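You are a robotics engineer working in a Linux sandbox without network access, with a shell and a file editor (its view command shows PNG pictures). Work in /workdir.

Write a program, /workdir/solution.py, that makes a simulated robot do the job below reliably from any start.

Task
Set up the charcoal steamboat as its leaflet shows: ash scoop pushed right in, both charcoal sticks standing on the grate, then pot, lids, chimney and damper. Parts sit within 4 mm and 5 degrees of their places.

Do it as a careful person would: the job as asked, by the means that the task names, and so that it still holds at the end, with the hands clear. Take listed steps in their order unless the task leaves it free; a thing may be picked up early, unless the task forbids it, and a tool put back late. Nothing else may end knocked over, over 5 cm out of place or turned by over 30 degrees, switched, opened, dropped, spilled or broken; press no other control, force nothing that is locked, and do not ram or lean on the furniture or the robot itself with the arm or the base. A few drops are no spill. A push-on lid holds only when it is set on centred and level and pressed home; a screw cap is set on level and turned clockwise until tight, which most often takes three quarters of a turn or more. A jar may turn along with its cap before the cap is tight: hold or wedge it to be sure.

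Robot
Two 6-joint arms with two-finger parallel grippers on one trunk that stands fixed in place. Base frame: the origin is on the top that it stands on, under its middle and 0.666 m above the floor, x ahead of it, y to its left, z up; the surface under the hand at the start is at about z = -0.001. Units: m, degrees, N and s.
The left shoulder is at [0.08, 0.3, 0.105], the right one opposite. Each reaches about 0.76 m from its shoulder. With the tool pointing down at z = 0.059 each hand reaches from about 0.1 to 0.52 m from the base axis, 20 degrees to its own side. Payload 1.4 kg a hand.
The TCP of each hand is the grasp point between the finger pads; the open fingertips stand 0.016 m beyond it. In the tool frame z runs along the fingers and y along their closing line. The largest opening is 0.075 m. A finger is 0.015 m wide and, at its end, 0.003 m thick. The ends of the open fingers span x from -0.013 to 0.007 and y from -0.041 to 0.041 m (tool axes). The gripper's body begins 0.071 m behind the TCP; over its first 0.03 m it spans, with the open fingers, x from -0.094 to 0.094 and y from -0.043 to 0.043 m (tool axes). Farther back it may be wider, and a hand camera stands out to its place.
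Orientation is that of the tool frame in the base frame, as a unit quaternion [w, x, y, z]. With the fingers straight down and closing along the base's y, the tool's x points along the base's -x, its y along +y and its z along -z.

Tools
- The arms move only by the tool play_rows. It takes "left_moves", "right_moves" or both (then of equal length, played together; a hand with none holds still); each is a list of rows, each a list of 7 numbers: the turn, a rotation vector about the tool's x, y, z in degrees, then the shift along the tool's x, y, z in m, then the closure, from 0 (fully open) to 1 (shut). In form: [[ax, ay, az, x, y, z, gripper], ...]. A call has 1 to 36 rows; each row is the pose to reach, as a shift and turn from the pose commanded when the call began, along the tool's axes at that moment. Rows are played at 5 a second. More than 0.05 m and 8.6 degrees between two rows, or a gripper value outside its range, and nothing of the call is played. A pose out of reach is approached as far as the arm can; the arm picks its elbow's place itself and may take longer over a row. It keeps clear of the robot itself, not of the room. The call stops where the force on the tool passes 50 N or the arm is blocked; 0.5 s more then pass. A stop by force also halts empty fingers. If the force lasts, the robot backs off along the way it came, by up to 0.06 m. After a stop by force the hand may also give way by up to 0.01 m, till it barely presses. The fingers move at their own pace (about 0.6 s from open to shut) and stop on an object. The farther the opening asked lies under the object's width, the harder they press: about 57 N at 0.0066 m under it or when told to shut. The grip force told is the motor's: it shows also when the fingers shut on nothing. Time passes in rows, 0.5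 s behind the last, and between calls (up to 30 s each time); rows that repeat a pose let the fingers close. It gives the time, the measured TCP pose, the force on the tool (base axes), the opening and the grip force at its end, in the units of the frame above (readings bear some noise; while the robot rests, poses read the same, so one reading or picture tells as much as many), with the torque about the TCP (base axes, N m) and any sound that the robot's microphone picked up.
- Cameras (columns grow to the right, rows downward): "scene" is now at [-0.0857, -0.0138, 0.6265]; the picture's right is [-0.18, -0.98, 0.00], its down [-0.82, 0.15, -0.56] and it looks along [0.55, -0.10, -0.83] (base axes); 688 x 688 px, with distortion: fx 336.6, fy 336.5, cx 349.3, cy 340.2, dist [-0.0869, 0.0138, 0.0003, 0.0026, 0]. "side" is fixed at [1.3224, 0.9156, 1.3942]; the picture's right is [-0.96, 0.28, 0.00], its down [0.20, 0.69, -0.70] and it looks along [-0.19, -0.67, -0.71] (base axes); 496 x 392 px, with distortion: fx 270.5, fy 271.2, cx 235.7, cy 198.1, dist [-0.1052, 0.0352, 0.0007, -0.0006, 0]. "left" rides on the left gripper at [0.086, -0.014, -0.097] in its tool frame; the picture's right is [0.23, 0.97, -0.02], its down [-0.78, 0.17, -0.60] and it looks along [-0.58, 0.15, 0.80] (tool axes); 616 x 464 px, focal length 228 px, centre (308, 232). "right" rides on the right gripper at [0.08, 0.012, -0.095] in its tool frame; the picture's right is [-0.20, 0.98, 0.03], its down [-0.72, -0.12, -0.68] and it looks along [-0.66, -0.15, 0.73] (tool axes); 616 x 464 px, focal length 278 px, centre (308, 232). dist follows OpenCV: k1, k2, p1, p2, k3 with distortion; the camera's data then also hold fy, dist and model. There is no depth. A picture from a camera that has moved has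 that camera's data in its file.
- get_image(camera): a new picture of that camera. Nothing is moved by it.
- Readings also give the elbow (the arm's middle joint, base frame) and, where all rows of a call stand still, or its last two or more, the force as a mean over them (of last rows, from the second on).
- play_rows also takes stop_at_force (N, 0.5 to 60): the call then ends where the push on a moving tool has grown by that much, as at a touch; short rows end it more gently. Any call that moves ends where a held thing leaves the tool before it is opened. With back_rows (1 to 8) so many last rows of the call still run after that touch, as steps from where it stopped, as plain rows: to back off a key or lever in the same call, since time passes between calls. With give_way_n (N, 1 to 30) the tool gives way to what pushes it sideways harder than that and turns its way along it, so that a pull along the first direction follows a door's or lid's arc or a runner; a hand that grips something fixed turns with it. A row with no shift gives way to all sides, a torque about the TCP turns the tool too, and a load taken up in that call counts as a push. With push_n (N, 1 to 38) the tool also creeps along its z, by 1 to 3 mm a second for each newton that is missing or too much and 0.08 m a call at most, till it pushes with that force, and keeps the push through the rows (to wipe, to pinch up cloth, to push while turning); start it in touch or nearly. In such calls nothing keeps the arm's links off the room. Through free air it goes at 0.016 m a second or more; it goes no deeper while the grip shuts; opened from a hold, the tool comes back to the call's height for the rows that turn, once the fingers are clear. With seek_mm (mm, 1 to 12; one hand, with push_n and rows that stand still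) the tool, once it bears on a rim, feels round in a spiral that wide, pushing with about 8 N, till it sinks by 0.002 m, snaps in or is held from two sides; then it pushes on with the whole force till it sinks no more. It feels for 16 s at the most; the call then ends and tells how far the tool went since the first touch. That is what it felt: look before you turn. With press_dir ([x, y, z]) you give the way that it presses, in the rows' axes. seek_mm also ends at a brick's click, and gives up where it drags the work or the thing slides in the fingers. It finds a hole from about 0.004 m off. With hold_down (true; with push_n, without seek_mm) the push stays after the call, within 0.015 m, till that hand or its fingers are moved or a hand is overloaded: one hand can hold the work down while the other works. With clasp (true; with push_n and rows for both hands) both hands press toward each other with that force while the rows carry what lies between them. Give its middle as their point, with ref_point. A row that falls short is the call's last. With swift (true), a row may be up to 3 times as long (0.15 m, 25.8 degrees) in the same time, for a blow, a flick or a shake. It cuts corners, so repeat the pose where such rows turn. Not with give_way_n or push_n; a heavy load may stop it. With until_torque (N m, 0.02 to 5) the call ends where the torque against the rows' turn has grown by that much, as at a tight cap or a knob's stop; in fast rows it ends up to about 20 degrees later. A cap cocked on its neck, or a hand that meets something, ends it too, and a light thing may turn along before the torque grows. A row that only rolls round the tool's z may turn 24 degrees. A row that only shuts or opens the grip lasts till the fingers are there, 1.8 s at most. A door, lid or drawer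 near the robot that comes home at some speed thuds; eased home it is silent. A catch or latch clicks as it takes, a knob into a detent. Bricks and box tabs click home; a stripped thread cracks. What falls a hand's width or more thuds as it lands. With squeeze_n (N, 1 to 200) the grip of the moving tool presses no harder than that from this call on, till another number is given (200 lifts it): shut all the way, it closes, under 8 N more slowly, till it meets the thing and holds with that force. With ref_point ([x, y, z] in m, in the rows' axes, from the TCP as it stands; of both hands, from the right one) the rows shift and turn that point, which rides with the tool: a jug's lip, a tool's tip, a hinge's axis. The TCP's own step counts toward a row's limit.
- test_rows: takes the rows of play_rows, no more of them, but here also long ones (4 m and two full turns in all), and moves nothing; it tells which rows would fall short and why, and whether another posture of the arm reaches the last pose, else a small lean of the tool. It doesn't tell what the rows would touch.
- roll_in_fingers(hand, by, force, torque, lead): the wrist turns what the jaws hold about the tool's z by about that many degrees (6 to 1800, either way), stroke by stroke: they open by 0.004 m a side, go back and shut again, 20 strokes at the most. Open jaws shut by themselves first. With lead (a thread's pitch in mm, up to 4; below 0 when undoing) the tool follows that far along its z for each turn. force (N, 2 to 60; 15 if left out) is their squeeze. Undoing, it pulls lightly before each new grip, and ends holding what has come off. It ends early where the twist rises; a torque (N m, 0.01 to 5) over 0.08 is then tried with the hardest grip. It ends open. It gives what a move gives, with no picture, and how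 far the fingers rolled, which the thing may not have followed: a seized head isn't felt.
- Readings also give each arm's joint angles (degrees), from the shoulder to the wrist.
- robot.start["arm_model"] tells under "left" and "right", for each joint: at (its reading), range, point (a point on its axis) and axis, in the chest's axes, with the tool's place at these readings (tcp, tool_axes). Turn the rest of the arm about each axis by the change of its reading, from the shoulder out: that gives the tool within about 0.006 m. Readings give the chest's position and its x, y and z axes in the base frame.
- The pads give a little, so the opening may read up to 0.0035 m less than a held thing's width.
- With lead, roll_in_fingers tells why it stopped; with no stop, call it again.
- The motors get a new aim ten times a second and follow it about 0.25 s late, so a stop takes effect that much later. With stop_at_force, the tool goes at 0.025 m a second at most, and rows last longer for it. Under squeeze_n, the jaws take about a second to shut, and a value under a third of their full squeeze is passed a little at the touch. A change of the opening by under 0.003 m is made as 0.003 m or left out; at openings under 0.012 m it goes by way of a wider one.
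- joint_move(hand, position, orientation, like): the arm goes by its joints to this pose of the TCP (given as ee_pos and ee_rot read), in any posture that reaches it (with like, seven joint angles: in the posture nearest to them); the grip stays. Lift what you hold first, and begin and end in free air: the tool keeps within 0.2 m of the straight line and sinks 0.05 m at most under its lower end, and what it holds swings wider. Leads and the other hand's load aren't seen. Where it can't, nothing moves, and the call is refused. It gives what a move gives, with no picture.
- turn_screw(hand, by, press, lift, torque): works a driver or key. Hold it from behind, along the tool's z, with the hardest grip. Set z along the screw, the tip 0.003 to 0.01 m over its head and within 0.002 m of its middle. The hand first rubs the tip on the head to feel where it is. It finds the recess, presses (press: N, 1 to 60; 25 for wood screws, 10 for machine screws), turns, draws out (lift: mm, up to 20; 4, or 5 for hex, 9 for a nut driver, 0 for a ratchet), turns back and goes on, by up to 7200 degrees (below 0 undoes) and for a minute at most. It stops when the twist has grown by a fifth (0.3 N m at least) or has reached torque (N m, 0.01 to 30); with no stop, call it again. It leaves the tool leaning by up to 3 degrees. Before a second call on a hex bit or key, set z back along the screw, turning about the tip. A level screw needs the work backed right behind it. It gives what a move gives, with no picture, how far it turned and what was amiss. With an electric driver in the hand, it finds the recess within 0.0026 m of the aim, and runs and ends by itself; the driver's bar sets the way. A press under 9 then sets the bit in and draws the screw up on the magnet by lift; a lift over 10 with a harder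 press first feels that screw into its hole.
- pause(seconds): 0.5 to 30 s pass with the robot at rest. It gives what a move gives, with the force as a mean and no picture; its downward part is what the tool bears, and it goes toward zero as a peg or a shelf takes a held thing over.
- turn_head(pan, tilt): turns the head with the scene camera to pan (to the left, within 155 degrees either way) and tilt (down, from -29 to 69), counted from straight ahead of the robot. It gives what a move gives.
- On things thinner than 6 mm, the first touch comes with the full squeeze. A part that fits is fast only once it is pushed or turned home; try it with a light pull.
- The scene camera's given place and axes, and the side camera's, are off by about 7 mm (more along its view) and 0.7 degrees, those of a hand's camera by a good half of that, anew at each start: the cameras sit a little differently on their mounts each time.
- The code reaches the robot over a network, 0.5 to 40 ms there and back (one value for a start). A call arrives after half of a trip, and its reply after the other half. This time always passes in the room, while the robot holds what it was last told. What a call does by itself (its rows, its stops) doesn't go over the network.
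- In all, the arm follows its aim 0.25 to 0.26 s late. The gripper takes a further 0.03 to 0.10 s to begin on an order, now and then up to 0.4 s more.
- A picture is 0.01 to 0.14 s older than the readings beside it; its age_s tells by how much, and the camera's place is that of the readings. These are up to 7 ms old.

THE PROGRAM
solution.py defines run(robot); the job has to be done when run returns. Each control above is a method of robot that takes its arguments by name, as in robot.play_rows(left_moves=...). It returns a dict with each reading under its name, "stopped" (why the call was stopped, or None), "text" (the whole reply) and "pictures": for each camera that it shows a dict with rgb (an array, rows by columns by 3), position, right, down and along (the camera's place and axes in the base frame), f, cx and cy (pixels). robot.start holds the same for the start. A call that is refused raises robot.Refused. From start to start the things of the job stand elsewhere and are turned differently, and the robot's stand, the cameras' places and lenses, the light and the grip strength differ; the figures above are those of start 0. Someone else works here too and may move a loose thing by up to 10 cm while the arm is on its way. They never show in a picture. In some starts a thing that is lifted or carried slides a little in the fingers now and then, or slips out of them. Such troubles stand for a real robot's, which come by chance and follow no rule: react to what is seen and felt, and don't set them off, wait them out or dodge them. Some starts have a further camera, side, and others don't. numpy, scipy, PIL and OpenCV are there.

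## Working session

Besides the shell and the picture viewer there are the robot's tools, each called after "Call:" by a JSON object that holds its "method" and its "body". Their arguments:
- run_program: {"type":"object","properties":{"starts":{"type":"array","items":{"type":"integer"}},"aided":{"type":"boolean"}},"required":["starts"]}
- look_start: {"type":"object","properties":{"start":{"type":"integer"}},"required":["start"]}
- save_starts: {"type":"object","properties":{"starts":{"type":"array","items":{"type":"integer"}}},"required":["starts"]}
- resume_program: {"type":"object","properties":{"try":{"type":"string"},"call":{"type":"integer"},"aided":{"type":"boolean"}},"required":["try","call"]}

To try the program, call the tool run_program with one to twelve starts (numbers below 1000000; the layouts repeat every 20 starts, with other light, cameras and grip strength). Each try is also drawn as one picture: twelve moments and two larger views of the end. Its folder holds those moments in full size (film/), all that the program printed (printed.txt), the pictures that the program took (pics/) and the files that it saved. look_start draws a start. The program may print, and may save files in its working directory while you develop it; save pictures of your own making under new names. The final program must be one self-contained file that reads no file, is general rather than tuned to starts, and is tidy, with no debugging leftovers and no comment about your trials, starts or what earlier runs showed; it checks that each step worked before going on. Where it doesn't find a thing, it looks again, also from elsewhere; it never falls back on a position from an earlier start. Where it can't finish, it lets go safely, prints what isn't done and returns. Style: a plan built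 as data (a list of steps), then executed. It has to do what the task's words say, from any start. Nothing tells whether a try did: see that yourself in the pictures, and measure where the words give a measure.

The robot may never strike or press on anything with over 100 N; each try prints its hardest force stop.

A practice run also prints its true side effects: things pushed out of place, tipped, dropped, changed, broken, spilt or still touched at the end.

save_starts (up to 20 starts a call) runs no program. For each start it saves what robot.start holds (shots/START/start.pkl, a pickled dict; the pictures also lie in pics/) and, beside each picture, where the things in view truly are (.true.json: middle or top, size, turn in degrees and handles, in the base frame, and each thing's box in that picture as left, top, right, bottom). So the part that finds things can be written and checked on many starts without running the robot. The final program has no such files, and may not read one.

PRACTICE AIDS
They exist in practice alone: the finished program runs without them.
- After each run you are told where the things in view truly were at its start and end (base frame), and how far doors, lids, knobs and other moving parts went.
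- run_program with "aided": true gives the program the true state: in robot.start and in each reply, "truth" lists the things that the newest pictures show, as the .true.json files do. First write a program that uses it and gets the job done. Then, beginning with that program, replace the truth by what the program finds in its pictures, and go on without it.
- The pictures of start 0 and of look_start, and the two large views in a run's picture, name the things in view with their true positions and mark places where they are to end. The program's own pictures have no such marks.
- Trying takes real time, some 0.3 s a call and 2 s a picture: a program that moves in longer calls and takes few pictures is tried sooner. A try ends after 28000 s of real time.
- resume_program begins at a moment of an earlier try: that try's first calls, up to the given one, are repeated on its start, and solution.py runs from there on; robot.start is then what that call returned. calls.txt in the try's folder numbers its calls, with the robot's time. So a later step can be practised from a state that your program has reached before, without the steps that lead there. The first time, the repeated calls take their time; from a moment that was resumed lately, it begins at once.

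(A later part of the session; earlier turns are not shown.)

```bash
cd /workdir && cat src/g_plan.py src/h_robot.py
```

```text
# ---------------------------------------------------------------- planning

class Trouble(Exception):
    """Something didn't go as planned."""


Move = collections.namedtuple("Move", "cost body hand grip width goal way")
Target = collections.namedtuple("Target", "goal way fee", defaults=[0])
PAD = pose(p=(0.7 * MM, 0, -8 * MM))
TILTS = np.array([-30, -25, -20, -10, 0, 10, 20, 30, 40, 45, 50, 60, 65, 70]) * DEG
FINGER_ROOM = 12 * MM
HOVER = 0.04 * Z
LOWERING = np.array([HOVER, 5 * MM * Z, -MM * Z])


def resample(waypoints, step):
    """Joint poses along the waypoints, with no more than the step between them."""
    parts = [np.linspace(a, b, int(norm(b - a) / step) + 2)[1:] for a, b in zip(waypoints, waypoints[1:])]
    return np.vstack([waypoints[0], *parts])


def backed_off(tools, distance=HOVER[2]):
    """One or many tool poses, drawn upward square to the fingers' closing line."""
    closing, tools = tools[..., :3, 1], tools.copy()
    tools[..., :3, 3] += distance * unit(Z - closing * closing[..., 2:])
    return tools


def least_gap(spheres, others):
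    """For each row of spheres, how near it comes to the others."""
    flat = spheres.reshape(-1, 4)
    distances, nearest = KDTree(others[:, :3]).query(flat[:, :3], 4)
    return ((distances - others[nearest, 3]).min(1) - flat[:, 3]).reshape(spheres.shape[:-1]).min(-1)


class Grips:
    """Ways to hold a part: for each the hand, its pose in the part's frame, the width, a cost and the hand's spheres."""

    def __init__(self, body, rows):
        self.body = body
        self.hands, self.poses, self.widths, self.costs = map(np.array, zip(*rows))
        self.spheres = np.array([moved_beads(grip, self.bulk(hand, width)) for hand, grip, width, _ in rows])

    @staticmethod
    @functools.cache
    def bulk(hand, width):
        """The hand with its fingers both open and shut, and with more margin farther from their tips."""
        shut = hand_beads(hand, width)
        spheres = np.vstack([hand_beads(hand, min(width + FINGER_ROOM, FULL_OPENING)), shut[shut[:, 2] > -0.025]])
        spheres[:, 3] += 0.03 * np.maximum(norm(spheres[:, [0, 2]]) - 0.015, 0)
        return spheres

    @classmethod
    def every(cls, body):
        rows = []
        for hand, hold, tilt in itertools.product(HANDS, body.shape.holds, TILTS):
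            for bearing in hold.bearings:
                grip = pose(turn(-hold.lie * DEG) @ tool_axes(bearing * DEG, tilt), body.scale * hold.centre * MM) @ PAD
                width = round(hold.width * norm(grip[:3, 1] * body.scale), 1) * MM
                bulk = cls.bulk(hand, width)[:len(hand_beads(hand, width))]
                gaps = body.distance(inverse(grip), bulk[:, :3]) - bulk[:, 3]
                cost = hold.cost + (tilt - 5 * DEG) ** 2 + 2 * ramp(gaps[norm(bulk[:, [0, 2]]) > 0.035].min(), 8 * MM, 0)
                if gaps.min() > 0.5 * MM:
                    rows += [(hand, alike @ grip, width, cost) for alike in body.alike(np.eye(4))]
        return cls(body, rows)


class Planner:
    """Chooses grips, resting places, viewpoints and routes that are in reach and clear of things."""

    def __init__(self, scene):
        self.scene, self.barred = scene, {hand: np.full((1, 6), 2 * np.pi) for hand in HANDS}
        self.grips, self.postures = functools.cache(Grips.every), functools.cache(self.postures)
        self.foreseen = {}

    def foreseeing(self, poses):
        """A more wary planner for the time when these parts will have these poses."""
        later = copy.copy(self)
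        later.foreseen = dict(poses)
        return later

    def clearance(self, spheres, skip=None):
        """For each row of spheres: its gaps to the ground, to things, and to where unknown things may stand,
        which is beside and behind the board."""
        scene, board = self.scene, self.scene.board
        p, r = spheres[..., :3].reshape(-1, 3), spheres[..., 3].ravel()
        (x, y, z), beyond = (board.local(board.pose, p) * board.scale).T, scene.beyond_board(p)
        about_robot = p - np.mean([arm.base - BASE[hand] for hand, arm in scene.arms.items()], 0)[:3, 3]
        off_plates = (np.abs(about_robot[:, None, :2] - POSTS[2::2, :2]) - FOOT_PLATE).max(2).min(1)
        outside = beyond.max(1)
        ground = z - scene.table_height * (np.minimum(outside, off_plates) > r)
        leaflet = np.max([0.008 + 0.3 * z - np.where(y > 0, beyond[:, 1], -1), np.abs(x) - 0.25, z - 0.32], axis=0)
        things = np.min([leaflet, post_gap(about_robot)] + [
            body.distance(self.foreseen.get(body, body.pose), p) - 6 * MM * (body in self.foreseen)
            for body in scene.bodies[1:] if body is not skip and not body.holder], axis=0)
        unknown = np.minimum(np.maximum(0.01 - outside, z - 0.12), np.maximum(0.07 - outside, z - 0.3))
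        between_arms = np.minimum(0.42 - np.abs(p[:, 1]), np.maximum(beyond[:, 1] * (y < 0), 0.2 - p[:, 0]))
        gaps = ground, things, np.where(between_arms > 0, np.maximum(unknown, between_arms + r), unknown)
        return [(gap - r).reshape(spheres.shape[:-1]).min(-1) for gap in gaps]

    def bar(self, hand, joints):
        """Notes a joint pose at which the arm got no farther."""
        self.barred[hand] = np.vstack([self.barred[hand], joints])

    def off_barred(self, hand, joints):
        return norm(joints[..., None, :] - self.barred[hand]).min(-1)

    def strain(self, grips, T, way=(HOVER,), rough=False):
        """For each grip, the cost of holding the part at T and at the way's offsets from it, and of backing off."""
        costs, tools = np.full(len(grips.costs), np.inf), T @ grips.poses
        floor = grips.body.points(T)[:, 2].min() - MM if rough else self.scene.table_height
        for hand, arm in self.scene.arms.items():
            chosen = np.flatnonzero((tools[:, 2, 2] < 0.1) & (np.abs(tools[:, 2, 1]) < 0.93) & (grips.hands == hand))
            chosen = chosen[slack(arm.joints(tools[chosen])) > 3 * DEG]
            chosen = chosen[(grips.spheres[chosen] @ np.r_[T[2, :3], -1]).min(1) + T[2, 3] > floor]
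            stations = np.array([shifted(tools[chosen], offset) for offset in (0 * Z, *way[:2])]
                                + [backed_off(tools[chosen], way[0][2])])
            q = arm.joints(stations)
            possible = slack(q).min(0) > 3 * DEG
            chosen, stations, q = chosen[possible], stations[:, possible], q[:, possible]
            costs[chosen] = (2 * ramp(slack(q).min(0), 14 * DEG, 0) ** 2 + 3 * ramp(SIDE[hand] * T[1, 3], 0, -0.3) ** 2
                             + 3 * ramp(np.abs(tools[chosen, 2, 1]), 0.25, 0.5) + 3 * ramp(tools[chosen, 2, 2], -0.3, 0)
                             + 8 * ramp(self.off_barred(hand, q).min(0), 35 * DEG, 0))
            if len(chosen) and not rough:
                spheres = moved_beads(T, grips.spheres[chosen].reshape(-1, 4)).reshape(len(chosen), -1, 4)
                spheres = spheres + (stations - stations[0])[:, :, None, :, 3]
                ground, things, unknown = (gap.min(0) for gap in self.clearance(spheres, grips.body))
                far_shoulder = norm(spheres[..., :2] - BASE[other(hand)][:2, 3]) - spheres[..., 3] - 0.09
                robot = np.minimum(shoulder_gap(arm.base, q, spheres), far_shoulder.min(2)).min(0)
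                costs[chosen] += (3 * ramp(things, 0.015, 0) ** 2 + 3 * ramp(unknown, 0.01, -0.1)
                                  + 6 * ramp(robot, 0.015, -0.005) ** 2 + 2 * ramp(ground, 3 * MM, -MM))
                costs[chosen[(ground < -MM) | (things < MM) | (robot < -5 * MM)]] = np.inf
        return costs

    def free_places(self, body, rest):
        """Poses on the board or in front of it, well clear of other things, in which the part lies the given way up."""
        scene, board, places = self.scene, self.scene.board, []
        turned = np.array([flat_pose(0 * Z, yaw * DEG) @ body.lying(rest) for yaw in range(0, 360, 30)])
        for spot in corners(np.linspace(-0.9, 0.9, 19), np.linspace(-1.8, 0.8, 14), [0]):
            x, y, _ = apply(board.pose, spot * BOARD.high * board.scale)
            poses = shifted(turned, (x, y, scene.table_height * (spot[1] < -1)))
            spheres = moved_beads(poses, body.spheres)
            beyond = scene.beyond_board(spheres[..., :3]).max(2)
            borne = beyond.min(1) > 8 * MM if spot[1] < -1 else beyond.max(1) < 0.2 * body.shape.radius - 0.018
            if borne.any():
                ground, things, unknown = self.clearance(spheres[borne], body)
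                places += list(poses[borne][(ground > -4 * MM) & (things > 0.015) & (unknown > 0) & (x > 0.1)])
        return places

    def move(self, body, targets, stopovers=(), later=None):
        """The best move to one of the targets, or else to a free place or a stopover from which a fresh grip
        gets there. With a planner for later, the move only prepares for that."""
        grips = self.grips(body)
        pick = self.strain(grips, body.pose) + grips.costs
        puts = np.array([(later or self).strain(grips, goal, way) + fee for goal, way, fee in targets])
        onward = puts.min(0) + grips.costs

        def best(costs, target):
            i = costs.argmin()
            return Move(costs[i], body, str(grips.hands[i]), grips.poses[i], grips.widths[i], target.goal, target.way)

        def via(stop, rough=False):
            there = self.strain(grips, stop.goal, stop.way, rough)
            again = later.strain(grips, stop.goal) if later and not rough else there
            return best(pick + there + (again + onward).min() + 2 + norm((stop.goal - body.pose)[:3, 3]), stop)

        moves = [best(pick + put + (np.inf if later else 0), target) for put, target in zip(puts, targets)]
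        if min(move.cost for move in moves) > pick.min() + puts.min() + 2.5:
            stops = [Target(place, LOWERING) for place in self.free_places(body, body.nearest_rest(body.pose)[0])]
            stops.sort(key=lambda stop: via(stop, True).cost)
            moves += map(via, [*stops[:10], *stops[10:200:10], *stopovers])
        return min(moves, key=lambda move: move.cost)

    def rightings(self, body):
        """Targets on the board at which a part that has fallen over is let go, so that it settles more upright."""
        grips, (rest, *slants) = self.grips(body), body.nearest_rest(body.pose)
        if not slants:
            return []
        elsewhere = [self.strain(grips, place, rough=True) + 4 for place in self.free_places(body, rest)[::7]]
        pick = np.min([self.strain(grips, body.pose), *elsewhere], axis=0) + grips.costs
        tippings = [body.tipping(slants[-1], slant) for slant in slants]
        targets = [Target(place @ tipping, LOWERING, 2 * norm(turn_vector(tipping[:3, :3])))
                   for place in self.free_places(body, slants[-1]) for tipping in tippings]
        targets.sort(key=lambda target: (pick + self.strain(grips, target.goal, rough=True)).min() + target.fee)
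        return targets[:20] + targets[20:300:7]

    def toward_seat(self, body, seat, way):
        """The best next move for a part. A stick may also stop over in the seat itself, at another turn."""
        stopovers = [Target(seat @ flat_pose(0 * Z, yaw * DEG) @ flip, way)
                     for yaw in range(10, 360, 20) for flip in body.flips() if body.shape is STICK]
        move = self.move(body, [Target(goal, way) for goal in body.alike(seat)], stopovers)
        if move.cost > 11 and (targets := self.rightings(body)):
            righting = self.move(body, targets)
            move = righting._replace(cost=righting.cost + 4) if righting.cost + 4 < move.cost else move
        return move

    def out_of_the_way(self, body, seat, way, foreseen):
        """A move to a better place for a part that the foreseen ones would hem in, if there is need and room."""
        later = self.foreseeing(foreseen)
        now, then = (planner.strain(self.grips(body), body.pose).min() for planner in (self, later))
        if then > now + 4:
            move = self.move(body, [Target(goal, way) for goal in body.alike(seat)], later=later)
            return move if move.cost < then + 3 else None

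    def costs_as_held(self, body, width, goals, way, rough=False):
        """What it costs to bring a held part to each of the goals, as it sits in the fingers now."""
        grips = Grips(body, [(body.holder, inverse(body.pose), width, 0)])
        return np.array([self.strain(grips, goal, way, rough)[0] for goal in goals])

    def load(self, hand):
        return [moved_beads(body.pose, body.spheres) for body in self.scene.bodies if body.holder == hand]

    def sweep(self, hand, path, opening, load=()):
        """At each joint pose: the spheres of the hand, its load (given in the tool frame) and the arm."""
        arm = self.scene.arms[hand]
        frames = arm.frames(Stance(np.array(path), opening, arm.play))
        return np.hstack([moved_beads(frames[6], np.vstack([hand_beads(hand, opening), *load]))]
                         + [moved_beads(frames[link], LINK_BEADS[link]) for link in (3, 2, 1)])

    def own_gap(self, hand, path, spheres):
        return shoulder_gap(self.scene.arms[hand].base, path, spheres[:, :-len(LINK_BEADS[1]) - len(LINK_BEADS[2])])

    def route(self, hand, start, end, opening, other_arm):
        """Joint poses from start to end that keep clear of everything."""
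        arm, load = self.scene.arms[hand], self.load(hand)

        def survey(path):
            spheres = self.sweep(hand, path, opening, load)
            ground, things, unknown = self.clearance(spheres)
            shoulder, apart = self.own_gap(hand, path, spheres), least_gap(spheres, other_arm)
            return spheres[:, 0, :3], np.c_[ground, things, unknown + 0.02, shoulder + 0.008, apart - 0.01,
                                            0.15 * self.off_barred(hand, path)]

        tips, gaps_at_ends = survey(np.array([start, end]))

        def margins(path):
            places, gaps = survey(path)
            needed = (gaps_at_ends - 3 * MM + 0.15 * norm(places[:, None] - tips)[..., None]).min(1)
            return (gaps - np.minimum(needed, 0.025)).min(1)

        def detours(q):
            tool = arm.frames(Stance(q, opening, arm.play))[6]
            inward = unit((arm.base[:3, 3] - tool[:3, 3]) * [1, 1, 0])
            found = arm.joints(np.array([shifted(tool, up * Z + back * inward) for back in (-0.06, 0, 0.06, 0.14)
                                         for up in (0.025, 0.06, 0.1, 0.15, 0.22)]))
            reared = q - np.outer((8, 18, 32, 50), (0, DEG, 0, 0, 0, 0))
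            return np.clip([*found[found[:, 2] > -60 * DEG], *reared], LIMITS[0] + 4 * DEG, LIMITS[1] - 4 * DEG)

        nodes = np.vstack([start, end, *map(detours, (start, end, (start + end) / 2)), self.postures(hand)[0][:40]])
        apart, at_nodes = norm(nodes[:, None] - nodes), margins(nodes)
        margin = functools.cache(lambda i, k: margins(resample(nodes[[i, k]], 4 * DEG)).min())
        for allowed in (0, 0.012):
            queue, left = [(0, 0, [0, 0])], set(np.flatnonzero(at_nodes > -allowed)) | {0, 1}
            while queue:
                _, length, path = heapq.heappop(queue)
                if path[-1] in left and margin(*path[-2:]) > -allowed:
                    if path[-1] == 1:
                        return nodes[path[1:]]
                    left.remove(path[-1])
                    for k in left:
                        longer = length + apart[path[-1], k] + 0.1
                        heapq.heappush(queue, (longer + apart[k, 1], longer, path + [k]))
        raise Trouble(f"the {hand} arm has no clear way")

    def postures(self, hand):
        """An even spread of joint poses with the hand in the air, and their tool poses."""
        low, high = np.array([[-115, -55, -25, -75, -55, -105], [50, 35, 45, -8, 55, 105]]) * DEG
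        shares = np.outer(np.arange(40000), np.sqrt([2, 3, 5, 7, 11, 13])) % 1
        arm, joints = self.scene.arms[hand], mirrored(hand, low + shares * (high - low))
        return joints, arm.frames(Stance(joints, 0, arm.play))[6]

    def viewpoints(self, hand, point, distance, elevation, avoid, eyes):
        """Joint poses, best first, from which the camera sees the point from about this distance and elevation,
        across the lines of sight of the other eyes, with the arm clear of the spheres to avoid."""
        joints, tools = self.postures(hand)
        sight = point - (tools @ self.scene.arms[hand].mount)[:, :3, 3]
        x, y, z = np.einsum("ni,nij->jn", sight, tools[:, :3, :3])
        costs = (((np.arctan2(-x, z) - 24 * DEG) / (12 * DEG)) ** 2 + (np.arctan2(y, z) / (30 * DEG)) ** 4
                 + ((norm(sight) - distance) / 0.08) ** 2 + ((np.arcsin(-unit(sight)[:, 2]) - elevation) / (20 * DEG)) ** 2
                 + sum(2.5 * (unit(sight) @ unit(point - eye)) ** 6 for eye in eyes))
        for batch in np.split(np.argsort(costs)[np.cumsum(np.arange(3000) // 400 + 1) - 1], 20):
            spheres = self.sweep(hand, joints[batch], FULL_OPENING)
            ground, things, unknown = self.clearance(spheres)
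            room = np.min([ground, things, unknown + 0.03, least_gap(spheres, avoid) - 0.015,
                           self.own_gap(hand, joints[batch], spheres)], axis=0)
            for i in np.argsort(costs[batch] + ramp(room, 0.06, 0.03)):
                if room[i] > 0.03:
                    self.last_cost = costs[batch[i]]  # DEV
                    yield joints[batch[i]]


# ---------------------------------------------------------------- moving and looking

SURVEY = np.array([[-29, -12, 6, -13, 5, 14], [-26, -6, -1, -6, -15, 76], [-3, -15, 19, -18, -38, 74],
                   [12, -38, 27, -8, -20, 101], [-42, -35, 22, -27, 5, -35], [-42, -7, 11, -11, 35, -83],
                   [-27, -34, 26, -9, 27, -108]]) * DEG
PARK = np.array([15, -25, 15, -20, 0, 0]) * DEG
GUARD = 16
ROW_SHIFT, ROW_TURN, ROWS_PER_CALL = 0.035, 7 * DEG, 36


def tool_pose(reading, hand):
    return pose(Rotation.from_quat(np.roll(reading[hand + "_ee_rot"], -1)).as_matrix(), reading[hand + "_ee_pos"])


def camera_pose(picture):
    axes = np.transpose([picture[axis] for axis in ("right", "down", "along")])
    return pose(Rotation.from_matrix(axes).as_matrix(), picture["position"])


def timed(hand, waypoints, pace):
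    """Tool poses, one a row, that start gently, follow the joint waypoints and come to rest."""
    path = resample(waypoints, 1.5 * DEG)
    tools = chain(BASE[hand], path)[6]
    steps = np.array([twist_between(*pair) for pair in zip(tools, tools[1:])])
    steps = np.max([norm(steps[:, :3]) / ROW_SHIFT, norm(steps[:, 3:]) / ROW_TURN,
                    np.abs(np.diff(path, axis=0)).max(1) / ROW_TURN], axis=0)
    elapsed = np.r_[0, np.cumsum(steps + 1e-9)] / pace
    rows = np.arange(int(elapsed[-1]) + 3)
    speeds = np.minimum(np.minimum(rows + 1, rows[::-1] + 1), 3)
    times = np.r_[0, np.cumsum(speeds) / speeds.sum(), 1] * elapsed[-1]
    return list(chain(BASE[hand], np.transpose([np.interp(times, elapsed, joint) for joint in path.T]))[6])


class Rig:
    """The robot's arms and cameras, moved and read in the scene's terms."""

    def __init__(self, robot):
        self.robot, self.joints, self.opening, self.closure = robot, {}, {}, dict.fromkeys(HANDS, 0.0)
        self.slipped = dict.fromkeys(HANDS, False)
        self.read(robot.start)
        self.commanded, self.lead = dict(self.joints), {hand: np.zeros(6) for hand in HANDS}
        self.mounts = {hand: inverse(tool_pose(robot.start, hand)) @ camera_pose(self.picture(hand)) for hand in HANDS}
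        self.scene = Scene(self.mounts)
        self.planner = Planner(self.scene)

    def read(self, reading):
        for hand in HANDS:
            self.joints[hand] = joints_for(BASE[hand], tool_pose(reading, hand))
            self.opening[hand] = reading[hand + "_opening"]

    def send(self, **rows_and_options):
        try:
            reply = self.robot.play_rows(**rows_and_options)
        except self.robot.Refused as refusal:
            raise Trouble(f"a move was refused ({refusal})") from refusal
        self.read(reply)
        return reply

    def picture(self, hand):
        return self.robot.get_image(camera=hand)["pictures"][hand]

    def stance(self, hand):
        return Stance(self.joints[hand], self.opening[hand], self.scene.arms[hand].play)

    def tool(self, hand):
        """Where the tool truly is."""
        return self.scene.arms[hand].frames(self.stance(hand))[6]

    def bulk(self, hand):
        return self.planner.sweep(hand, [self.joints[hand]], self.opening[hand], self.planner.load(hand))[0]

    def play(self, paths, pace=1.0, **options):
        """Moves each hand through its joint waypoints. Tells whether nothing stopped it.
        The command leads by as much as the soft joints have lately trailed it."""
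        tools = {hand: timed(hand, [self.commanded[hand], *(path + self.lead[hand])], pace) for hand, path in paths.items()}
        count, before = max(map(len, tools.values())), dict(self.joints)
        for first in range(0, count - 1, ROWS_PER_CALL):
            for hand, poses in tools.items():
                start, *rest = (poses + poses[-1:] * (count - len(poses)))[first:first + ROWS_PER_CALL + 1]
                twists = [twist_between(start, T) for T in rest]
                options[hand + "_moves"] = [np.r_[t[3:] / DEG, t[:3], self.closure[hand]].tolist() for t in twists]
            reply = self.send(**options)
            stopped = reply["stopped"] or "out of reach" in reply["text"]
            if stopped:
                note("stopped", reply["stopped"], reply[hand + "_ft_force"], [v for k, v in reply.items() if "out of" in k])  # DEV
                break
        for hand, path in paths.items():
            aim = self.joints[hand] if stopped else path[-1]
            self.commanded[hand] = aim + self.lead[hand]
            self.lead[hand] = self.lead[hand] + np.clip(0.4 * (aim - self.joints[hand]), -0.2 * DEG, 0.2 * DEG)
            kept = 0.98 * np.exp(-norm(self.joints[hand] - before[hand]) / (70 * DEG))
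            self.scene.belief.fade(self.scene.arms[hand].play, kept, JOINT_PLAY * np.sqrt(1 - kept ** 2))
            if f"{hand} hand out of reach" in reply["text"]:
                self.planner.bar(hand, self.joints[hand])
            self.slipped[hand] |= "left the tool" in reply["text"]
        return not stopped

    def allow_for_sag(self, hand):
        """Lets the command lead by as much as a load makes the arm sag."""
        if norm(self.commanded[hand] - self.lead[hand] - self.joints[hand]) > DEG:
            self.lead[hand] = self.commanded[hand] - self.joints[hand]

    def set_fingers(self, hand, opening, **options):
        self.closure[hand] = float(np.clip(1 - opening / FULL_OPENING, 0, 1))
        rows = [[0, 0, 0, 0, 0, 0, self.closure[hand]]] * 3
        self.send(**{hand + "_moves": rows}, **options)
        self.slipped[hand] = False

    def travel(self, hand, joints):
        """Goes to a joint pose by a clear route."""
        route = self.planner.route(hand, self.joints[hand], joints, self.opening[hand], self.bulk(other(hand)))
        return self.play({hand: route[1:]}, 0.7 if self.scene.held(hand) else 1) and norm(self.joints[hand] - joints) < 6 * DEG

    def park(self, hand):
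        if norm(self.joints[hand] - mirrored(hand, PARK)) > 6 * DEG:
            self.travel(hand, mirrored(hand, PARK))

    def travel_first(self, hand, joints):
        """Travels with the right of way: if the other arm blocks the route, it steps aside meanwhile."""
        with contextlib.suppress(Trouble):
            return self.travel(hand, joints)
        before = self.joints[other(hand)]
        try:
            self.park(other(hand))
            arrived = self.travel(hand, joints)
        except Trouble:
            self.planner.bar(hand, joints)
            raise
        with contextlib.suppress(Trouble):
            self.travel(other(hand), before)
        return arrived

    def glide(self, hand, target, guard=GUARD, sway=0):
        """Moves the tool slowly and straight to a true pose, until the push has grown by the guard.
        With a sway, it wiggles by that much across its way. Tells whether it got there."""
        start = self.tool(hand)
        twist, way = twist_between(start, target), target[:3, 3] - start[:3, 3]
        count = 8 + (int(norm(way) / MM) if sway else 0)
        wiggle = circle(sway * (norm(way) > 5 * MM), 0, count, span=(0, 80 * count))
        wiggle -= np.outer(wiggle @ unit(way), unit(way))
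        wiggle[-3:] = 0
        tools = [shifted(start @ nudge(twist * k / count), aside) for k, aside in enumerate(wiggle, 1)]
        path = self.scene.arms[hand].joints(np.array(tools))
        self.play({hand: np.clip(path, *LIMITS)}, 0.04 if sway else 0.25, **({"stop_at_force": guard} if guard else {}))
        note("  glide", hand, (target[:3, 3] - start[:3, 3]) / MM, "left", (target[:3, 3] - self.tool(hand)[:3, 3]) / MM, norm(twist_between(self.tool(hand), target)[3:]) / DEG)  # DEV
        return norm(twist_between(self.tool(hand), target)[:3]) < 7 * MM

    def views(self, hands):
        pictures = {hand: self.picture(hand) for hand in hands}
        for hand, picture in pictures.items():
            self.joints[hand] = joints_for(BASE[hand], camera_pose(picture) @ inverse(self.mounts[hand]))
        return [View(hand, picture, {side: self.stance(side) for side in HANDS}, self.scene.arms[hand].gains)
                for hand, picture in pictures.items()]

    def look(self, *hands):
        views = self.views(hands)
        snapshot(self.scene, views, 0)  # DEV
        self.scene.track(views)
        snapshot(self.scene, views, 1)  # DEV
        self.scene.watch(views)
        return views

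    def face(self, hand, point, distance, elevation, eyes=(), avoid=()):
        """Brings an empty hand's camera to a good view of the point."""
        avoid = np.vstack([self.bulk(other(hand)), *avoid])
        for joints in itertools.islice(self.planner.viewpoints(hand, point, distance, elevation, avoid, eyes), 0, 30, 10):
            with contextlib.suppress(Trouble):
                if self.travel(hand, joints):
                    return self.set_fingers(hand, FULL_OPENING) if self.closure[hand] else None
        raise Trouble(f"the {hand} hand can't get a view")

    def survey(self):
        """Looks all over the table with both hands."""
        belief, views = self.scene.belief, []
        raised = {hand: shifted(chain(BASE[hand], q)[6], (-0.05, 0, 0.07)) for hand, q in self.joints.items()}
        self.play({hand: [np.clip(joints_for(BASE[hand], T), LIMITS[0] + 3 * DEG, LIMITS[1] - 3 * DEG)]
                   for hand, T in raised.items()})
        lasting = len(belief.x)
        for q in SURVEY:
            self.play({hand: [mirrored(hand, q)] for hand in HANDS})
            for view in self.views(HANDS):
                view.stances[view.hand] = view.stances[view.hand]._replace(play=belief.add(JOINT_PLAY))
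                views.append(view)
        self.scene.survey(views)
        snapshot(self.scene, views, 1)  # DEV
        belief.drop(lasting)
```

```bash
cd /workdir && cat src/i_job.py; cat tail.py
```

```text
# ---------------------------------------------------------------- the job

Step = collections.namedtuple("Step", "what shape on seat yaw way aim inward", defaults=[0])


def from_above(*heights):
    return [(0, 0, height) for height in (*heights, -1.5)]


# A seat is in mm and degrees, from the part that takes it and along the stand's axes.
# A way lists offsets from the seat; between its first and its last, the part is lined up to within `aim` mm.
# A part with play is drawn `inward` by that share of its way to the stand's axis, so that offsets don't add up.
PLAN = [
    Step("the ash scoop pushed into the stand", SCOOP, "stand", (0, -38.8, 11.8), 0,
         [(0, -80, 75), (0, -78, 3), (0, -65, 2), (0, -54, 1.5), (0, -35, 1.5), (0, -12, 1.5), (0, 4.5, 0)],
         (1.4, 1.1, 2.5, 2, 2)),
    Step("the grate in the stand", GRATE, "stand", (0, 0, 45.3), 0, from_above(55, 34), 1.7),
    Step("one charcoal stick on the grate", STICK, "grate", (21, 0, 5.5), 0,
         [(5, 0, 55), (4, 0, 27), *from_above(5)], 2, 0.5),
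    Step("the other charcoal stick on the grate", STICK, "grate", (-21, 0, 5.5), 0,
         [(-5, 0, 55), (-4, 0, 27), *from_above(5)], 2, 0.5),
    Step("the pot on the stand", POT, "stand", (0, 0, 66), 0, from_above(48, 14), 1.1),
    Step("one half lid on the pot", LID, "pot", (0.4, 0, 61.9), 90, from_above(35, 13), 1.5, 0.3),
    Step("the other half lid on the pot", LID, "pot", (-0.4, 0, 61.9), -90, from_above(35, 13, 6), 1.5, 0.3),
    Step("the chimney on the pot", CHIMNEY, "pot", (0, 0, 91.5), 0, from_above(40, 22), 0.9),
    Step("the damper in the chimney", DAMPER, "chimney", (0, 0, 64.3), 0, from_above(32, 13), 1.3, 0.4),
]
SWAYS = 0, 1.5 * MM, 2.5 * MM
ATTEMPTS = 14
SQUEEZE = 35
THIN = 6.5 * MM
TOLERANCE = 4 * MM, 5 * DEG


class Job:
    """Carries out the plan's steps and checks each of them with the cameras."""

    def __init__(self, robot):
        self.rig = Rig(robot)
        self.scene, self.planner = self.rig.scene, self.rig.planner
        self.stand = self.scene.parts["stand"]
        self.unloaded_lead, self.allowance = None, 1

    # ------------------------------------------------------------ judging

    def where(self, body):
        return self.rig.tool(body.holder) @ body.pose if body.holder else body.pose

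    def frame(self, step):
        origin = self.scene.parts[step.on].pose[:3, 3]
        return flat_pose(origin + step.inward * (self.stand.pose[:3, 3] - origin) * [1, 1, 0], yaw_of(self.stand.pose))

    def seat(self, step):
        return self.frame(step) @ flat_pose(np.array(step.seat) * MM * self.stand.scale, step.yaw * DEG)

    def way(self, step):
        return np.array(step.way) * MM * self.stand.scale @ self.frame(step)[:3, :3].T

    def off(self, body, goal, forward=0 * Z):
        """How far a part is from a goal: the shift of its middle or of its forward end, and the angle."""
        T, shape = self.where(body), body.shape
        point = (shape.middle + (shape.high - shape.middle) * (forward @ T[:3, :3])) * body.scale
        goal = max(body.alike(goal), key=lambda alike: np.trace(alike[:3, :3].T @ T[:3, :3]))
        turned = twist_between(T, goal)[3:]
        return apply(T, point) - apply(goal, point), norm(turned if shape.period else turned[:2])

    def misfit(self, body, goal):
        """How far a part is from a goal, as a share of the tolerance."""
        shift, angle = self.off(body, goal)
        return np.divide((norm(shift * [1, 1, 0.7]), angle), TOLERANCE).max()

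    def seated(self, step):
        """The part that sits in the step's seat, if any."""
        return next((body for body in self.scene.bodies
                     if body.base and body.shape is step.shape and self.misfit(body, self.seat(step)) < 1), None)

    def spare(self, shape):
        taken = [self.seated(step) for step in PLAN]
        return [body for body in self.scene.bodies if body.shape is shape and body not in taken]

    # ------------------------------------------------------------ seeing

    def look_round(self, points, distance, elevation, earlier=()):
        """Views of each point from the empty hands, each from another side."""
        views, hands = list(earlier), [hand for hand in HANDS if not self.scene.held(hand)]
        for point, hand in itertools.product(points, hands):
            with contextlib.suppress(Trouble):
                self.rig.face(hand, point, distance, elevation, [view.camera[:3, 3] for view in views[-4:]])
                views += self.rig.look(hand)
        return views

    def inspect(self, body):
        """Tells whether fresh views show a part about where it is believed to be."""
        body.doubt(spread(1.5, 1.5, 2) if body is not self.stand else spread(1.5, 0, 0.5, 0))
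        views = self.look_round([body.middle], 0.22, 45 * DEG)
        return bool(views) and self.scene.confirm(views, body, spread(4, 4, 4) if body is not self.stand else PUSHED)

    def search(self, body):
        """Looks for a part, first round where it was last, then all over the board. Tells whether it was found."""
        board, last, views = self.scene.board, body.middle * [1, 1, 0.3], []
        all_over = apply(board.pose, corners((-0.75, 0, 0.75), (-1, 0.5), [0]) * BOARD.high * board.scale)
        seats = [self.seat(step) for step in PLAN if step.shape is body.shape and self.seated(step) in (None, body)]
        for points, needed in (([last], 0.72), ([last] * 2, 0.6), (all_over, 0.5)):
            views = self.look_round(points, 0.28, 60 * DEG, views)
            snapshot(self.scene, views, 2, body)  # DEV
            if views and self.scene.find(views, body, needed, None, seats):
                self.scene.fit(self.scene.best_views(views, body, 5), [body], (3, 2), fresh=False)
                self.scene.belief.keep()
                body.doubt(spread(1, 0.1, 1, 0.3))
                note("found", body.name, body.middle / MM, yaw_of(body.pose) / DEG, tilt_of(body.pose) / DEG)  # DEV
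                return True
        return False

    def take_stock(self):
        """Searches for the parts that are lost, and looks again at those that may have been moved."""
        for body in sorted(self.scene.parts.values(), key=lambda body: body.known):
            if not body.known or (body.suspect and not body.holder and not self.inspect(body)):
                body.known = self.search(body) or bool(body.base) or body is self.stand
            body.suspect = False

    def lose(self, body, why):
        body.assume(self.where(body), spread(4, 4, 4))
        body.known = False
        for near in self.scene.bodies:
            if near.shape is STICK and norm((near.middle - body.middle)[:2]) < body.shape.radius + 0.05:
                near.suspect = True
        raise Trouble(f"the {body.name} {why}")

    def watch_loose(self, hand, body):
        """Looks whether a part is still where it was."""
        body.doubt(spread(1.5, 0.1, 2, 0.2))
        before = body.middle
        if not self.scene.confirm(self.rig.look(hand), body, NUDGED) or norm(body.middle - before) > 0.02:
            self.lose(body, "isn't where it was")

    def seen_in_hand(self, views, body):
        for swings in ((-20, -10, 0, 10, 20), (-50, -40, -30, 30, 40, 50)):
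            slid = [nudge(np.array([x * MM, 0, z * MM, 0, swing * DEG, 0])) @ body.pose
                    for x, z in ((0, 0), (0, 8), (7, 3), (-7, 3)) for swing in swings]
            if self.scene.confirm(views, body, SLIDE, slid):
                return True
        return False

    def watch_held(self, move, *hands):
        """Feels whether a part is still in the fingers, and looks how it sits there and where the stand is."""
        if self.rig.slipped[move.hand] or self.rig.opening[move.hand] < 0.7 * (move.width - THIN):
            self.lose(move.body, "has left the fingers")
        views = self.rig.look(*hands)
        if not self.seen_in_hand(views, move.body) and move.width < THIN:
            self.lose(move.body, "isn't to be seen in the fingers")
        self.scene.confirm(views, self.stand, PUSHED)

    # ------------------------------------------------------------ handling

    def close_on(self, move):
        """Lowers the open fingers round a part and shuts them."""
        rig, body, hand = self.rig, move.body, move.hand
        rig.glide(hand, backed_off(body.pose @ move.grip, 0.03))
        for _ in range(3):
            arrived = rig.glide(hand, body.pose @ move.grip)
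            self.watch_loose(hand, body)
            if not arrived:
                self.planner.bar(hand, rig.joints[hand])
                raise Trouble(f"the fingers don't get down to the {body.name}")
            if norm(twist_between(rig.tool(hand), body.pose @ move.grip)[:3]) < 1.6 * MM:
                break
        rig.set_fingers(hand, 0, squeeze_n=200 if body.shape is POT else SQUEEZE)
        note("opening", rig.opening[hand] / MM, "for", move.width / MM)  # DEV
        if abs(rig.opening[hand] + MM - move.width) > 6 * MM:
            self.lose(body, "isn't between the fingers")
        body.assume(inverse(rig.tool(hand)) @ body.pose, spread(1.2, 2.5, 2.5), hand)

    def fetch(self, move):
        """Sends the other hand to watch the goal, and picks the part up."""
        rig, body, hand, arm = self.rig, move.body, move.hand, self.scene.arms[move.hand]
        stations = arm.joints(np.array([backed_off(body.pose @ move.grip), shifted(move.goal @ move.grip, move.way[0]),
                                        move.goal @ move.grip]))
        swept = self.planner.sweep(hand, resample(stations, 15 * DEG), move.width,
                                   [moved_beads(inverse(move.grip), body.spheres)])
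        rig.face(other(hand), move.goal[:3, 3], 0.2, 35 * DEG, [(move.goal @ move.grip @ arm.mount)[:3, 3]], swept)
        if not rig.travel_first(hand, stations[0]):
            rig.look(hand)
            raise Trouble(f"the {hand} arm was stopped on its way")
        self.watch_loose(hand, body)
        rig.set_fingers(hand, move.width + FINGER_ROOM)
        try:
            self.close_on(move)
        except Trouble:
            rig.set_fingers(hand, max(move.width + FINGER_ROOM, rig.opening[hand] + 3 * MM))
            rig.glide(hand, backed_off(rig.tool(hand)))
            raise
        self.unloaded_lead = rig.lead[hand]
        rig.glide(hand, shifted(rig.tool(hand), HOVER), guard=None)
        rig.allow_for_sag(hand)
        self.watch_held(move, hand)
        if norm(twist_between(move.grip, inverse(body.pose)) / SLIDE * [1, 0, 1, 0, 1, 0]) > 2.5:
            if np.isinf(self.planner.costs_as_held(body, move.width, [move.goal], move.way)[0]):
                raise Trouble(f"the {body.name} has slid too far in the fingers")

    def line_up(self, move, goal, aim, sway, hemmed_in):
        """Steers a held part to a pose by sight; `goal` gives that pose as it is believed to be.
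        Tells whether the part got there without catching on anything."""
        body, forward = move.body, unit(move.way[-1] - move.way[-2])
        for _ in range(4):
            arrived = self.rig.glide(move.hand, goal() @ inverse(body.pose), sway=sway * hemmed_in)
            self.watch_held(move, *HANDS)
            shift, angle = self.off(body, goal(), forward)
            note("line up", shift / MM, angle / DEG)  # DEV
            lag = -shift @ forward
            caught = hemmed_in and (lag > 3.3 * MM or norm(shift) > 8 * MM or angle > 8 * DEG)
            if caught or not arrived or self.stand.suspect or norm(shift) > 0.025:
                return False
            if norm(shift + 0.55 * lag * forward) < aim and angle < 1.5 * DEG:
                break
        return True

    def lead_in(self, move, goal, aims, allowance, sway):
        """Follows the way from its first offset to its last. Tells whether the part has gone home;
        if it hasn't, it is drawn back as it came."""
        rig, body, hand, trail = self.rig, move.body, move.hand, []
        for offset, aim in zip(move.way[1:-1], np.broadcast_to(aims, len(move.way) - 2) * MM):
            trail.append(rig.tool(hand))
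            if not self.line_up(move, functools.partial(goal, offset), aim, sway, len(trail) > 1):
                break
        else:
            trail.append(rig.tool(hand))
            rig.glide(hand, goal(move.way[-1]) @ inverse(body.pose), sway=sway)
            self.watch_held(move, *HANDS)
            note("sits?", body.name, self.off(body, goal())[0] / MM, self.off(body, goal())[1] / DEG)  # DEV
            if self.misfit(body, goal()) < allowance:
                return True
        note("RETREAT")  # DEV
        for T in reversed(trail):
            rig.glide(hand, T)
        return False

    def deliver(self, move, frame=pose, aims=3, allowance=1.3):
        """Brings the held part along its way to the goal, which stays fixed to the frame, and lets go of it."""
        rig, body, hand = self.rig, move.body, move.hand

        def goal(offset=0 * Z):
            return shifted(frame() @ move.goal, offset)

        start = goal(move.way[0])
        arrived = rig.travel_first(hand, self.scene.arms[hand].joints(start @ inverse(body.pose)))
        for sway in SWAYS:
            self.watch_held(move, *HANDS)
            if not arrived:
                raise Trouble(f"the {hand} arm was stopped on its way")
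            if self.stand.suspect or norm(twist_between(start, goal(move.way[0]))[:3]) > 0.025:
                raise Trouble("the stand isn't where it was")
            rig.allow_for_sag(hand)
            if norm(self.off(body, goal(move.way[0]))[0][:2]) > 3 * MM:
                rig.glide(hand, goal(move.way[0]) @ inverse(body.pose))
            if self.lead_in(move, goal, aims, allowance, sway):
                return self.let_go(hand, move.way[0][2])
        raise Trouble(f"the {body.name} doesn't go home")

    def let_go(self, hand, rise):
        """Lets the ground take the part's weight, opens, rises, and looks whether it and its twin have stayed."""
        rig, body = self.rig, self.scene.held(hand)
        sag, rig.lead[hand] = rig.lead[hand] - self.unloaded_lead, self.unloaded_lead
        if norm(sag) > DEG:
            rig.glide(hand, rig.tool(hand))
        body.assume(self.where(body), spread(1.2, 1.5, 2))
        rig.set_fingers(hand, rig.opening[hand] + FINGER_ROOM)
        rig.glide(hand, backed_off(rig.tool(hand), rise))
        views = rig.look(*HANDS)
        for twin in self.scene.bodies:
            if twin.base and twin.shape is body.shape:
                twin.suspect = not self.scene.confirm(views, twin, spread(3, 0.5, 4, 0.5))
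        if not self.scene.confirm(views, body, spread(3, 4, 4)):
            self.lose(body, "didn't stay where it was put")

    def set_down(self, body):
        """Puts a held part on the nearest free place that the hand can reach, at rest if it can."""
        hand, width = body.holder, self.rig.opening[body.holder]
        self.rig.glide(hand, shifted(self.rig.tool(hand), HOVER))
        now = self.where(body)
        for rest in (body.nearest_rest(now)[0], now):
            places = sorted(self.planner.free_places(body, rest),
                            key=lambda place: norm(twist_between(place, now) * [5, 5, 5, 1, 1, 1]))[:150]
            costs = self.planner.costs_as_held(body, width, places, LOWERING)
            if np.isfinite(costs).any():
                return self.deliver(Move(0, body, hand, None, width, places[costs.argmin()], LOWERING))
        raise Trouble(f"there is no room for the {body.name}")

    def withdraw(self):
        """Gets both hands empty and out of the way."""
        for body in filter(None, map(self.scene.held, HANDS)):
            self.set_down(body)
        for hand in sorted(HANDS, key=lambda hand: -self.rig.tool(hand)[2, 3]) * 2:
            with contextlib.suppress(Trouble):
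                self.rig.park(hand)

    # ------------------------------------------------------------ steps

    def accept(self, step):
        """Takes a part as seated if it is seen so. One that seems just off is first looked at from other sides."""
        for body in self.spare(step.shape):
            if self.allowance < self.misfit(body, self.seat(step)) < 1.6:
                self.inspect(body)
            seat = self.seat(step)
            if self.misfit(body, seat) < 3: note("SITS?", body.name, self.off(body, seat)[0] / MM, self.off(body, seat)[1] / DEG)  # DEV
            if self.misfit(body, seat) < self.allowance:
                T = max(body.alike(body.pose), key=lambda alike: alike[2, 2])
                body.assume(flat_pose((*T[:2, 3], seat[2, 3]), yaw_of(T)), spread(0.7, 0.1, 0.7, 0.4), base=self.stand)
                return True
        return False

    def make_way(self, steps):
        """A move that gets the part of a later step out of where the earlier ones would hem it in, if there is one."""
        foreseen = {}
        for step in steps:
            body = next((body for body in self.spare(step.shape) if body not in foreseen), None)
            if body and (move := self.planner.out_of_the_way(body, self.seat(step), self.way(step), foreseen)):
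                return move
            foreseen[body] = self.seat(step)

    def next_move(self, step, *later_steps):
        if step.shape is POT and (move := self.make_way([step, *later_steps])):
            return move
        moves = [self.planner.toward_seat(body, self.seat(step), self.way(step)) for body in self.spare(step.shape)]
        if not moves:
            raise Trouble(f"no part is to be seen for {step.what}")
        return min(moves, key=lambda move: move.cost)

    def advance(self, step, *later_steps):
        """Makes one move toward the step's end. A part that was let go at a slant has to be found again."""
        move, frame = self.next_move(step, *later_steps), functools.partial(self.frame, step)
        body, from_frame = move.body, inverse(frame()) @ move.goal
        note("MOVE", move.body.name, move.hand, "cost", move.cost, "to", move.goal[:3, 3] / MM, "tilt", np.arctan2(*-(move.goal @ move.grip)[2, [0, 2]]) / DEG, "width", move.width / MM, "slant", tilt_of(body.pose) / DEG, tilt_of(move.goal) / DEG)  # DEV
        if np.isinf(move.cost):
            self.lose(body, "can't be taken where it seems to be")
        self.fetch(move)
        if move.way is LOWERING:
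            self.deliver(move)
            body.known = np.allclose(body.nearest_rest(move.goal)[0][2, :3], move.goal[2, :3], atol=0.02)
        else:
            self.deliver(move._replace(goal=from_frame), frame, step.aim, self.allowance)

    def perform(self, plan):
        """Works on the first step that isn't done, until all are. Only late attempts may use up the tolerance."""
        tries, troubled = collections.Counter(), False
        while step := next((step for step in plan if not self.seated(step)), None):
            tries[step.what] += 1
            if tries[step.what] > ATTEMPTS:
                raise Trouble("all attempts failed")
            self.allowance = min(0.65 + 0.05 * tries[step.what], 0.95)
            try:
                self.take_stock()
                if troubled:
                    self.withdraw()
                troubled = False
                if all(map(self.seated, plan[:plan.index(step)])) and not self.accept(step):
                    self.advance(*plan[plan.index(step):])
            except Trouble as trouble:
                print(f"Trying again, as {trouble}.")
                note("TROUBLE", trouble)  # DEV
                troubled = True

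    def finish(self):
        """Withdraws. A part that finds no place is lowered until it is borne, and left there."""
        try:
            self.withdraw()
        except Trouble:
            for body in filter(None, map(self.scene.held, HANDS)):
                with contextlib.suppress(Trouble):
                    height = body.points(self.where(body))[:, 2].min()
                    self.rig.glide(body.holder, shifted(self.rig.tool(body.holder), -height * Z), guard=GUARD / 2)
                    self.let_go(body.holder, HOVER[2])
            with contextlib.suppress(Trouble):
                self.withdraw()


def run(robot):
    job = Job(robot)
    try:
        job.rig.survey()
        job.perform(PLAN)
    except Trouble as trouble:
        print(f"Stopping, as {trouble}.")
    job.finish()
    missing = [step.what for step in PLAN if not job.seated(step)]
    print("Not done: " + "; ".join(missing) + "." if missing else "The steamboat is set up.")


# dev recorder
import copy, pickle, time, traceback
np.set_printoptions(precision=1, suppress=True, linewidth=200)
LOG, SNAPS, PICS, DROPPED = [], [], [0], set()
Shape.__deepcopy__ = lambda self, memo: self


def note(*a):
    with open("notes.txt", "a") as f:
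        print(f"[{len(LOG)} {time.time() - T0:.0f}s]", *[f"{x:.1f}" if isinstance(x, float) else x for x in a], file=f)


def print(*a, **k):
    import builtins
    if not str(a[0]).startswith("Trying"):
        builtins.print(*a, **k)


def snapshot(scene, views, kind, body=None):
    for k, v in enumerate(views):
        if not hasattr(v, "call"):
            v.call = [i for i, l in enumerate(LOG) if l[0] == "get_image"][k - len(views)]
    SNAPS.append((kind, len(LOG), copy.deepcopy(scene), [(v.call, v.hand, dict(v.stances), v.camera) for v in views], body and body.name))
    if kind == 1:
        sup = {b.name: [scene.support([v], b) for v in views[:2]] for b in scene.bodies}
        note("  look", len(SNAPS) - 1, *[v.hand[0] for v in views[:2]], *[n[0] + n.split()[-1][1:4] + ("*" if scene.parts.get(n) and scene.parts[n].holder else "") + ":" + "/".join(f"{s * 10:.0f}" if c > 12 else "-" for s, c in x) for n, x in sup.items() if max(c for s, c in x) > 12])


class Recorder:
    def __init__(self, robot):
        self.robot, self.start, self.Refused = robot, robot.start, robot.Refused

    def dropping(self, k):
        for h in HANDS:
            rows, b = k.get(h + "_moves"), SNAPS and SNAPS[-1][2].held(h)
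            if rows and b and rows[-1][6] == 1 and len(rows) > 14 and "stop_at_force" not in k and b.name not in DROPPED and b.name.split()[-1] in DROPS:
                DROPPED.add(b.name)
                rng = np.random.default_rng([len(LOG), int(abs(self.start["left_ee_pos"][0]) * 1e5)])
                n = rng.integers(5, len(rows) + 1)
                wide = max(0, 1 - ([l for l in LOG if l[0] == "play_rows"][-1][2][h + "_opening"] + 0.012) / 0.075)
                self.robot.play_rows(**{h + "_moves": rows[:n - 3] + [r[:6] + [wide] for r in rows[n - 3:n]]})
                r = self.robot.play_rows(**{h + "_moves": [[0] * 6 + [1]] * 3})
                note("DROP", b.name, n, len(rows), np.array(r[h + "_ee_pos"]) / MM)
                return dict(r, stopped="left the tool", text=r["text"] + " left the tool")

    def __getattr__(self, name):
        def call(**k):
            r = self.dropping(k) if name == "play_rows" and DROPS else None
            r = r or getattr(self.robot, name)(**k)
            s = dict(r)
            if s.get("pictures"):
                s["pictures"] = {h: dict(p, rgb=cv2.imencode(".png", np.asarray(p["rgb"], np.uint8))[1]) for h, p in s["pictures"].items()}
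            LOG.append((name, k, s))
            if len(LOG) > MAXCALLS:
                raise RuntimeError("too many calls")
            return r
        return call


real_run = run


def run(robot):
    global T0
    T0 = time.time()
    try:
        real_run(Recorder(robot))
    except Exception:
        print(traceback.format_exc()[-250:]); note(traceback.format_exc())
    print(f"{time.time() - T0:.0f} s real, {time.process_time():.0f} s cpu")
    class P(pickle.Pickler):
        def persistent_id(self, o):
            if isinstance(o, Shape):
                return next(k for k, v in globals().items() if v is o)
            if isinstance(o, type) and globals().get(o.__name__) is o:
                return o.__name__
    with open("log.pkl", "wb") as f:
        P(f).dump(({k: v for k, v in robot.start.items() if k != "pictures"}, LOG, SNAPS))
```

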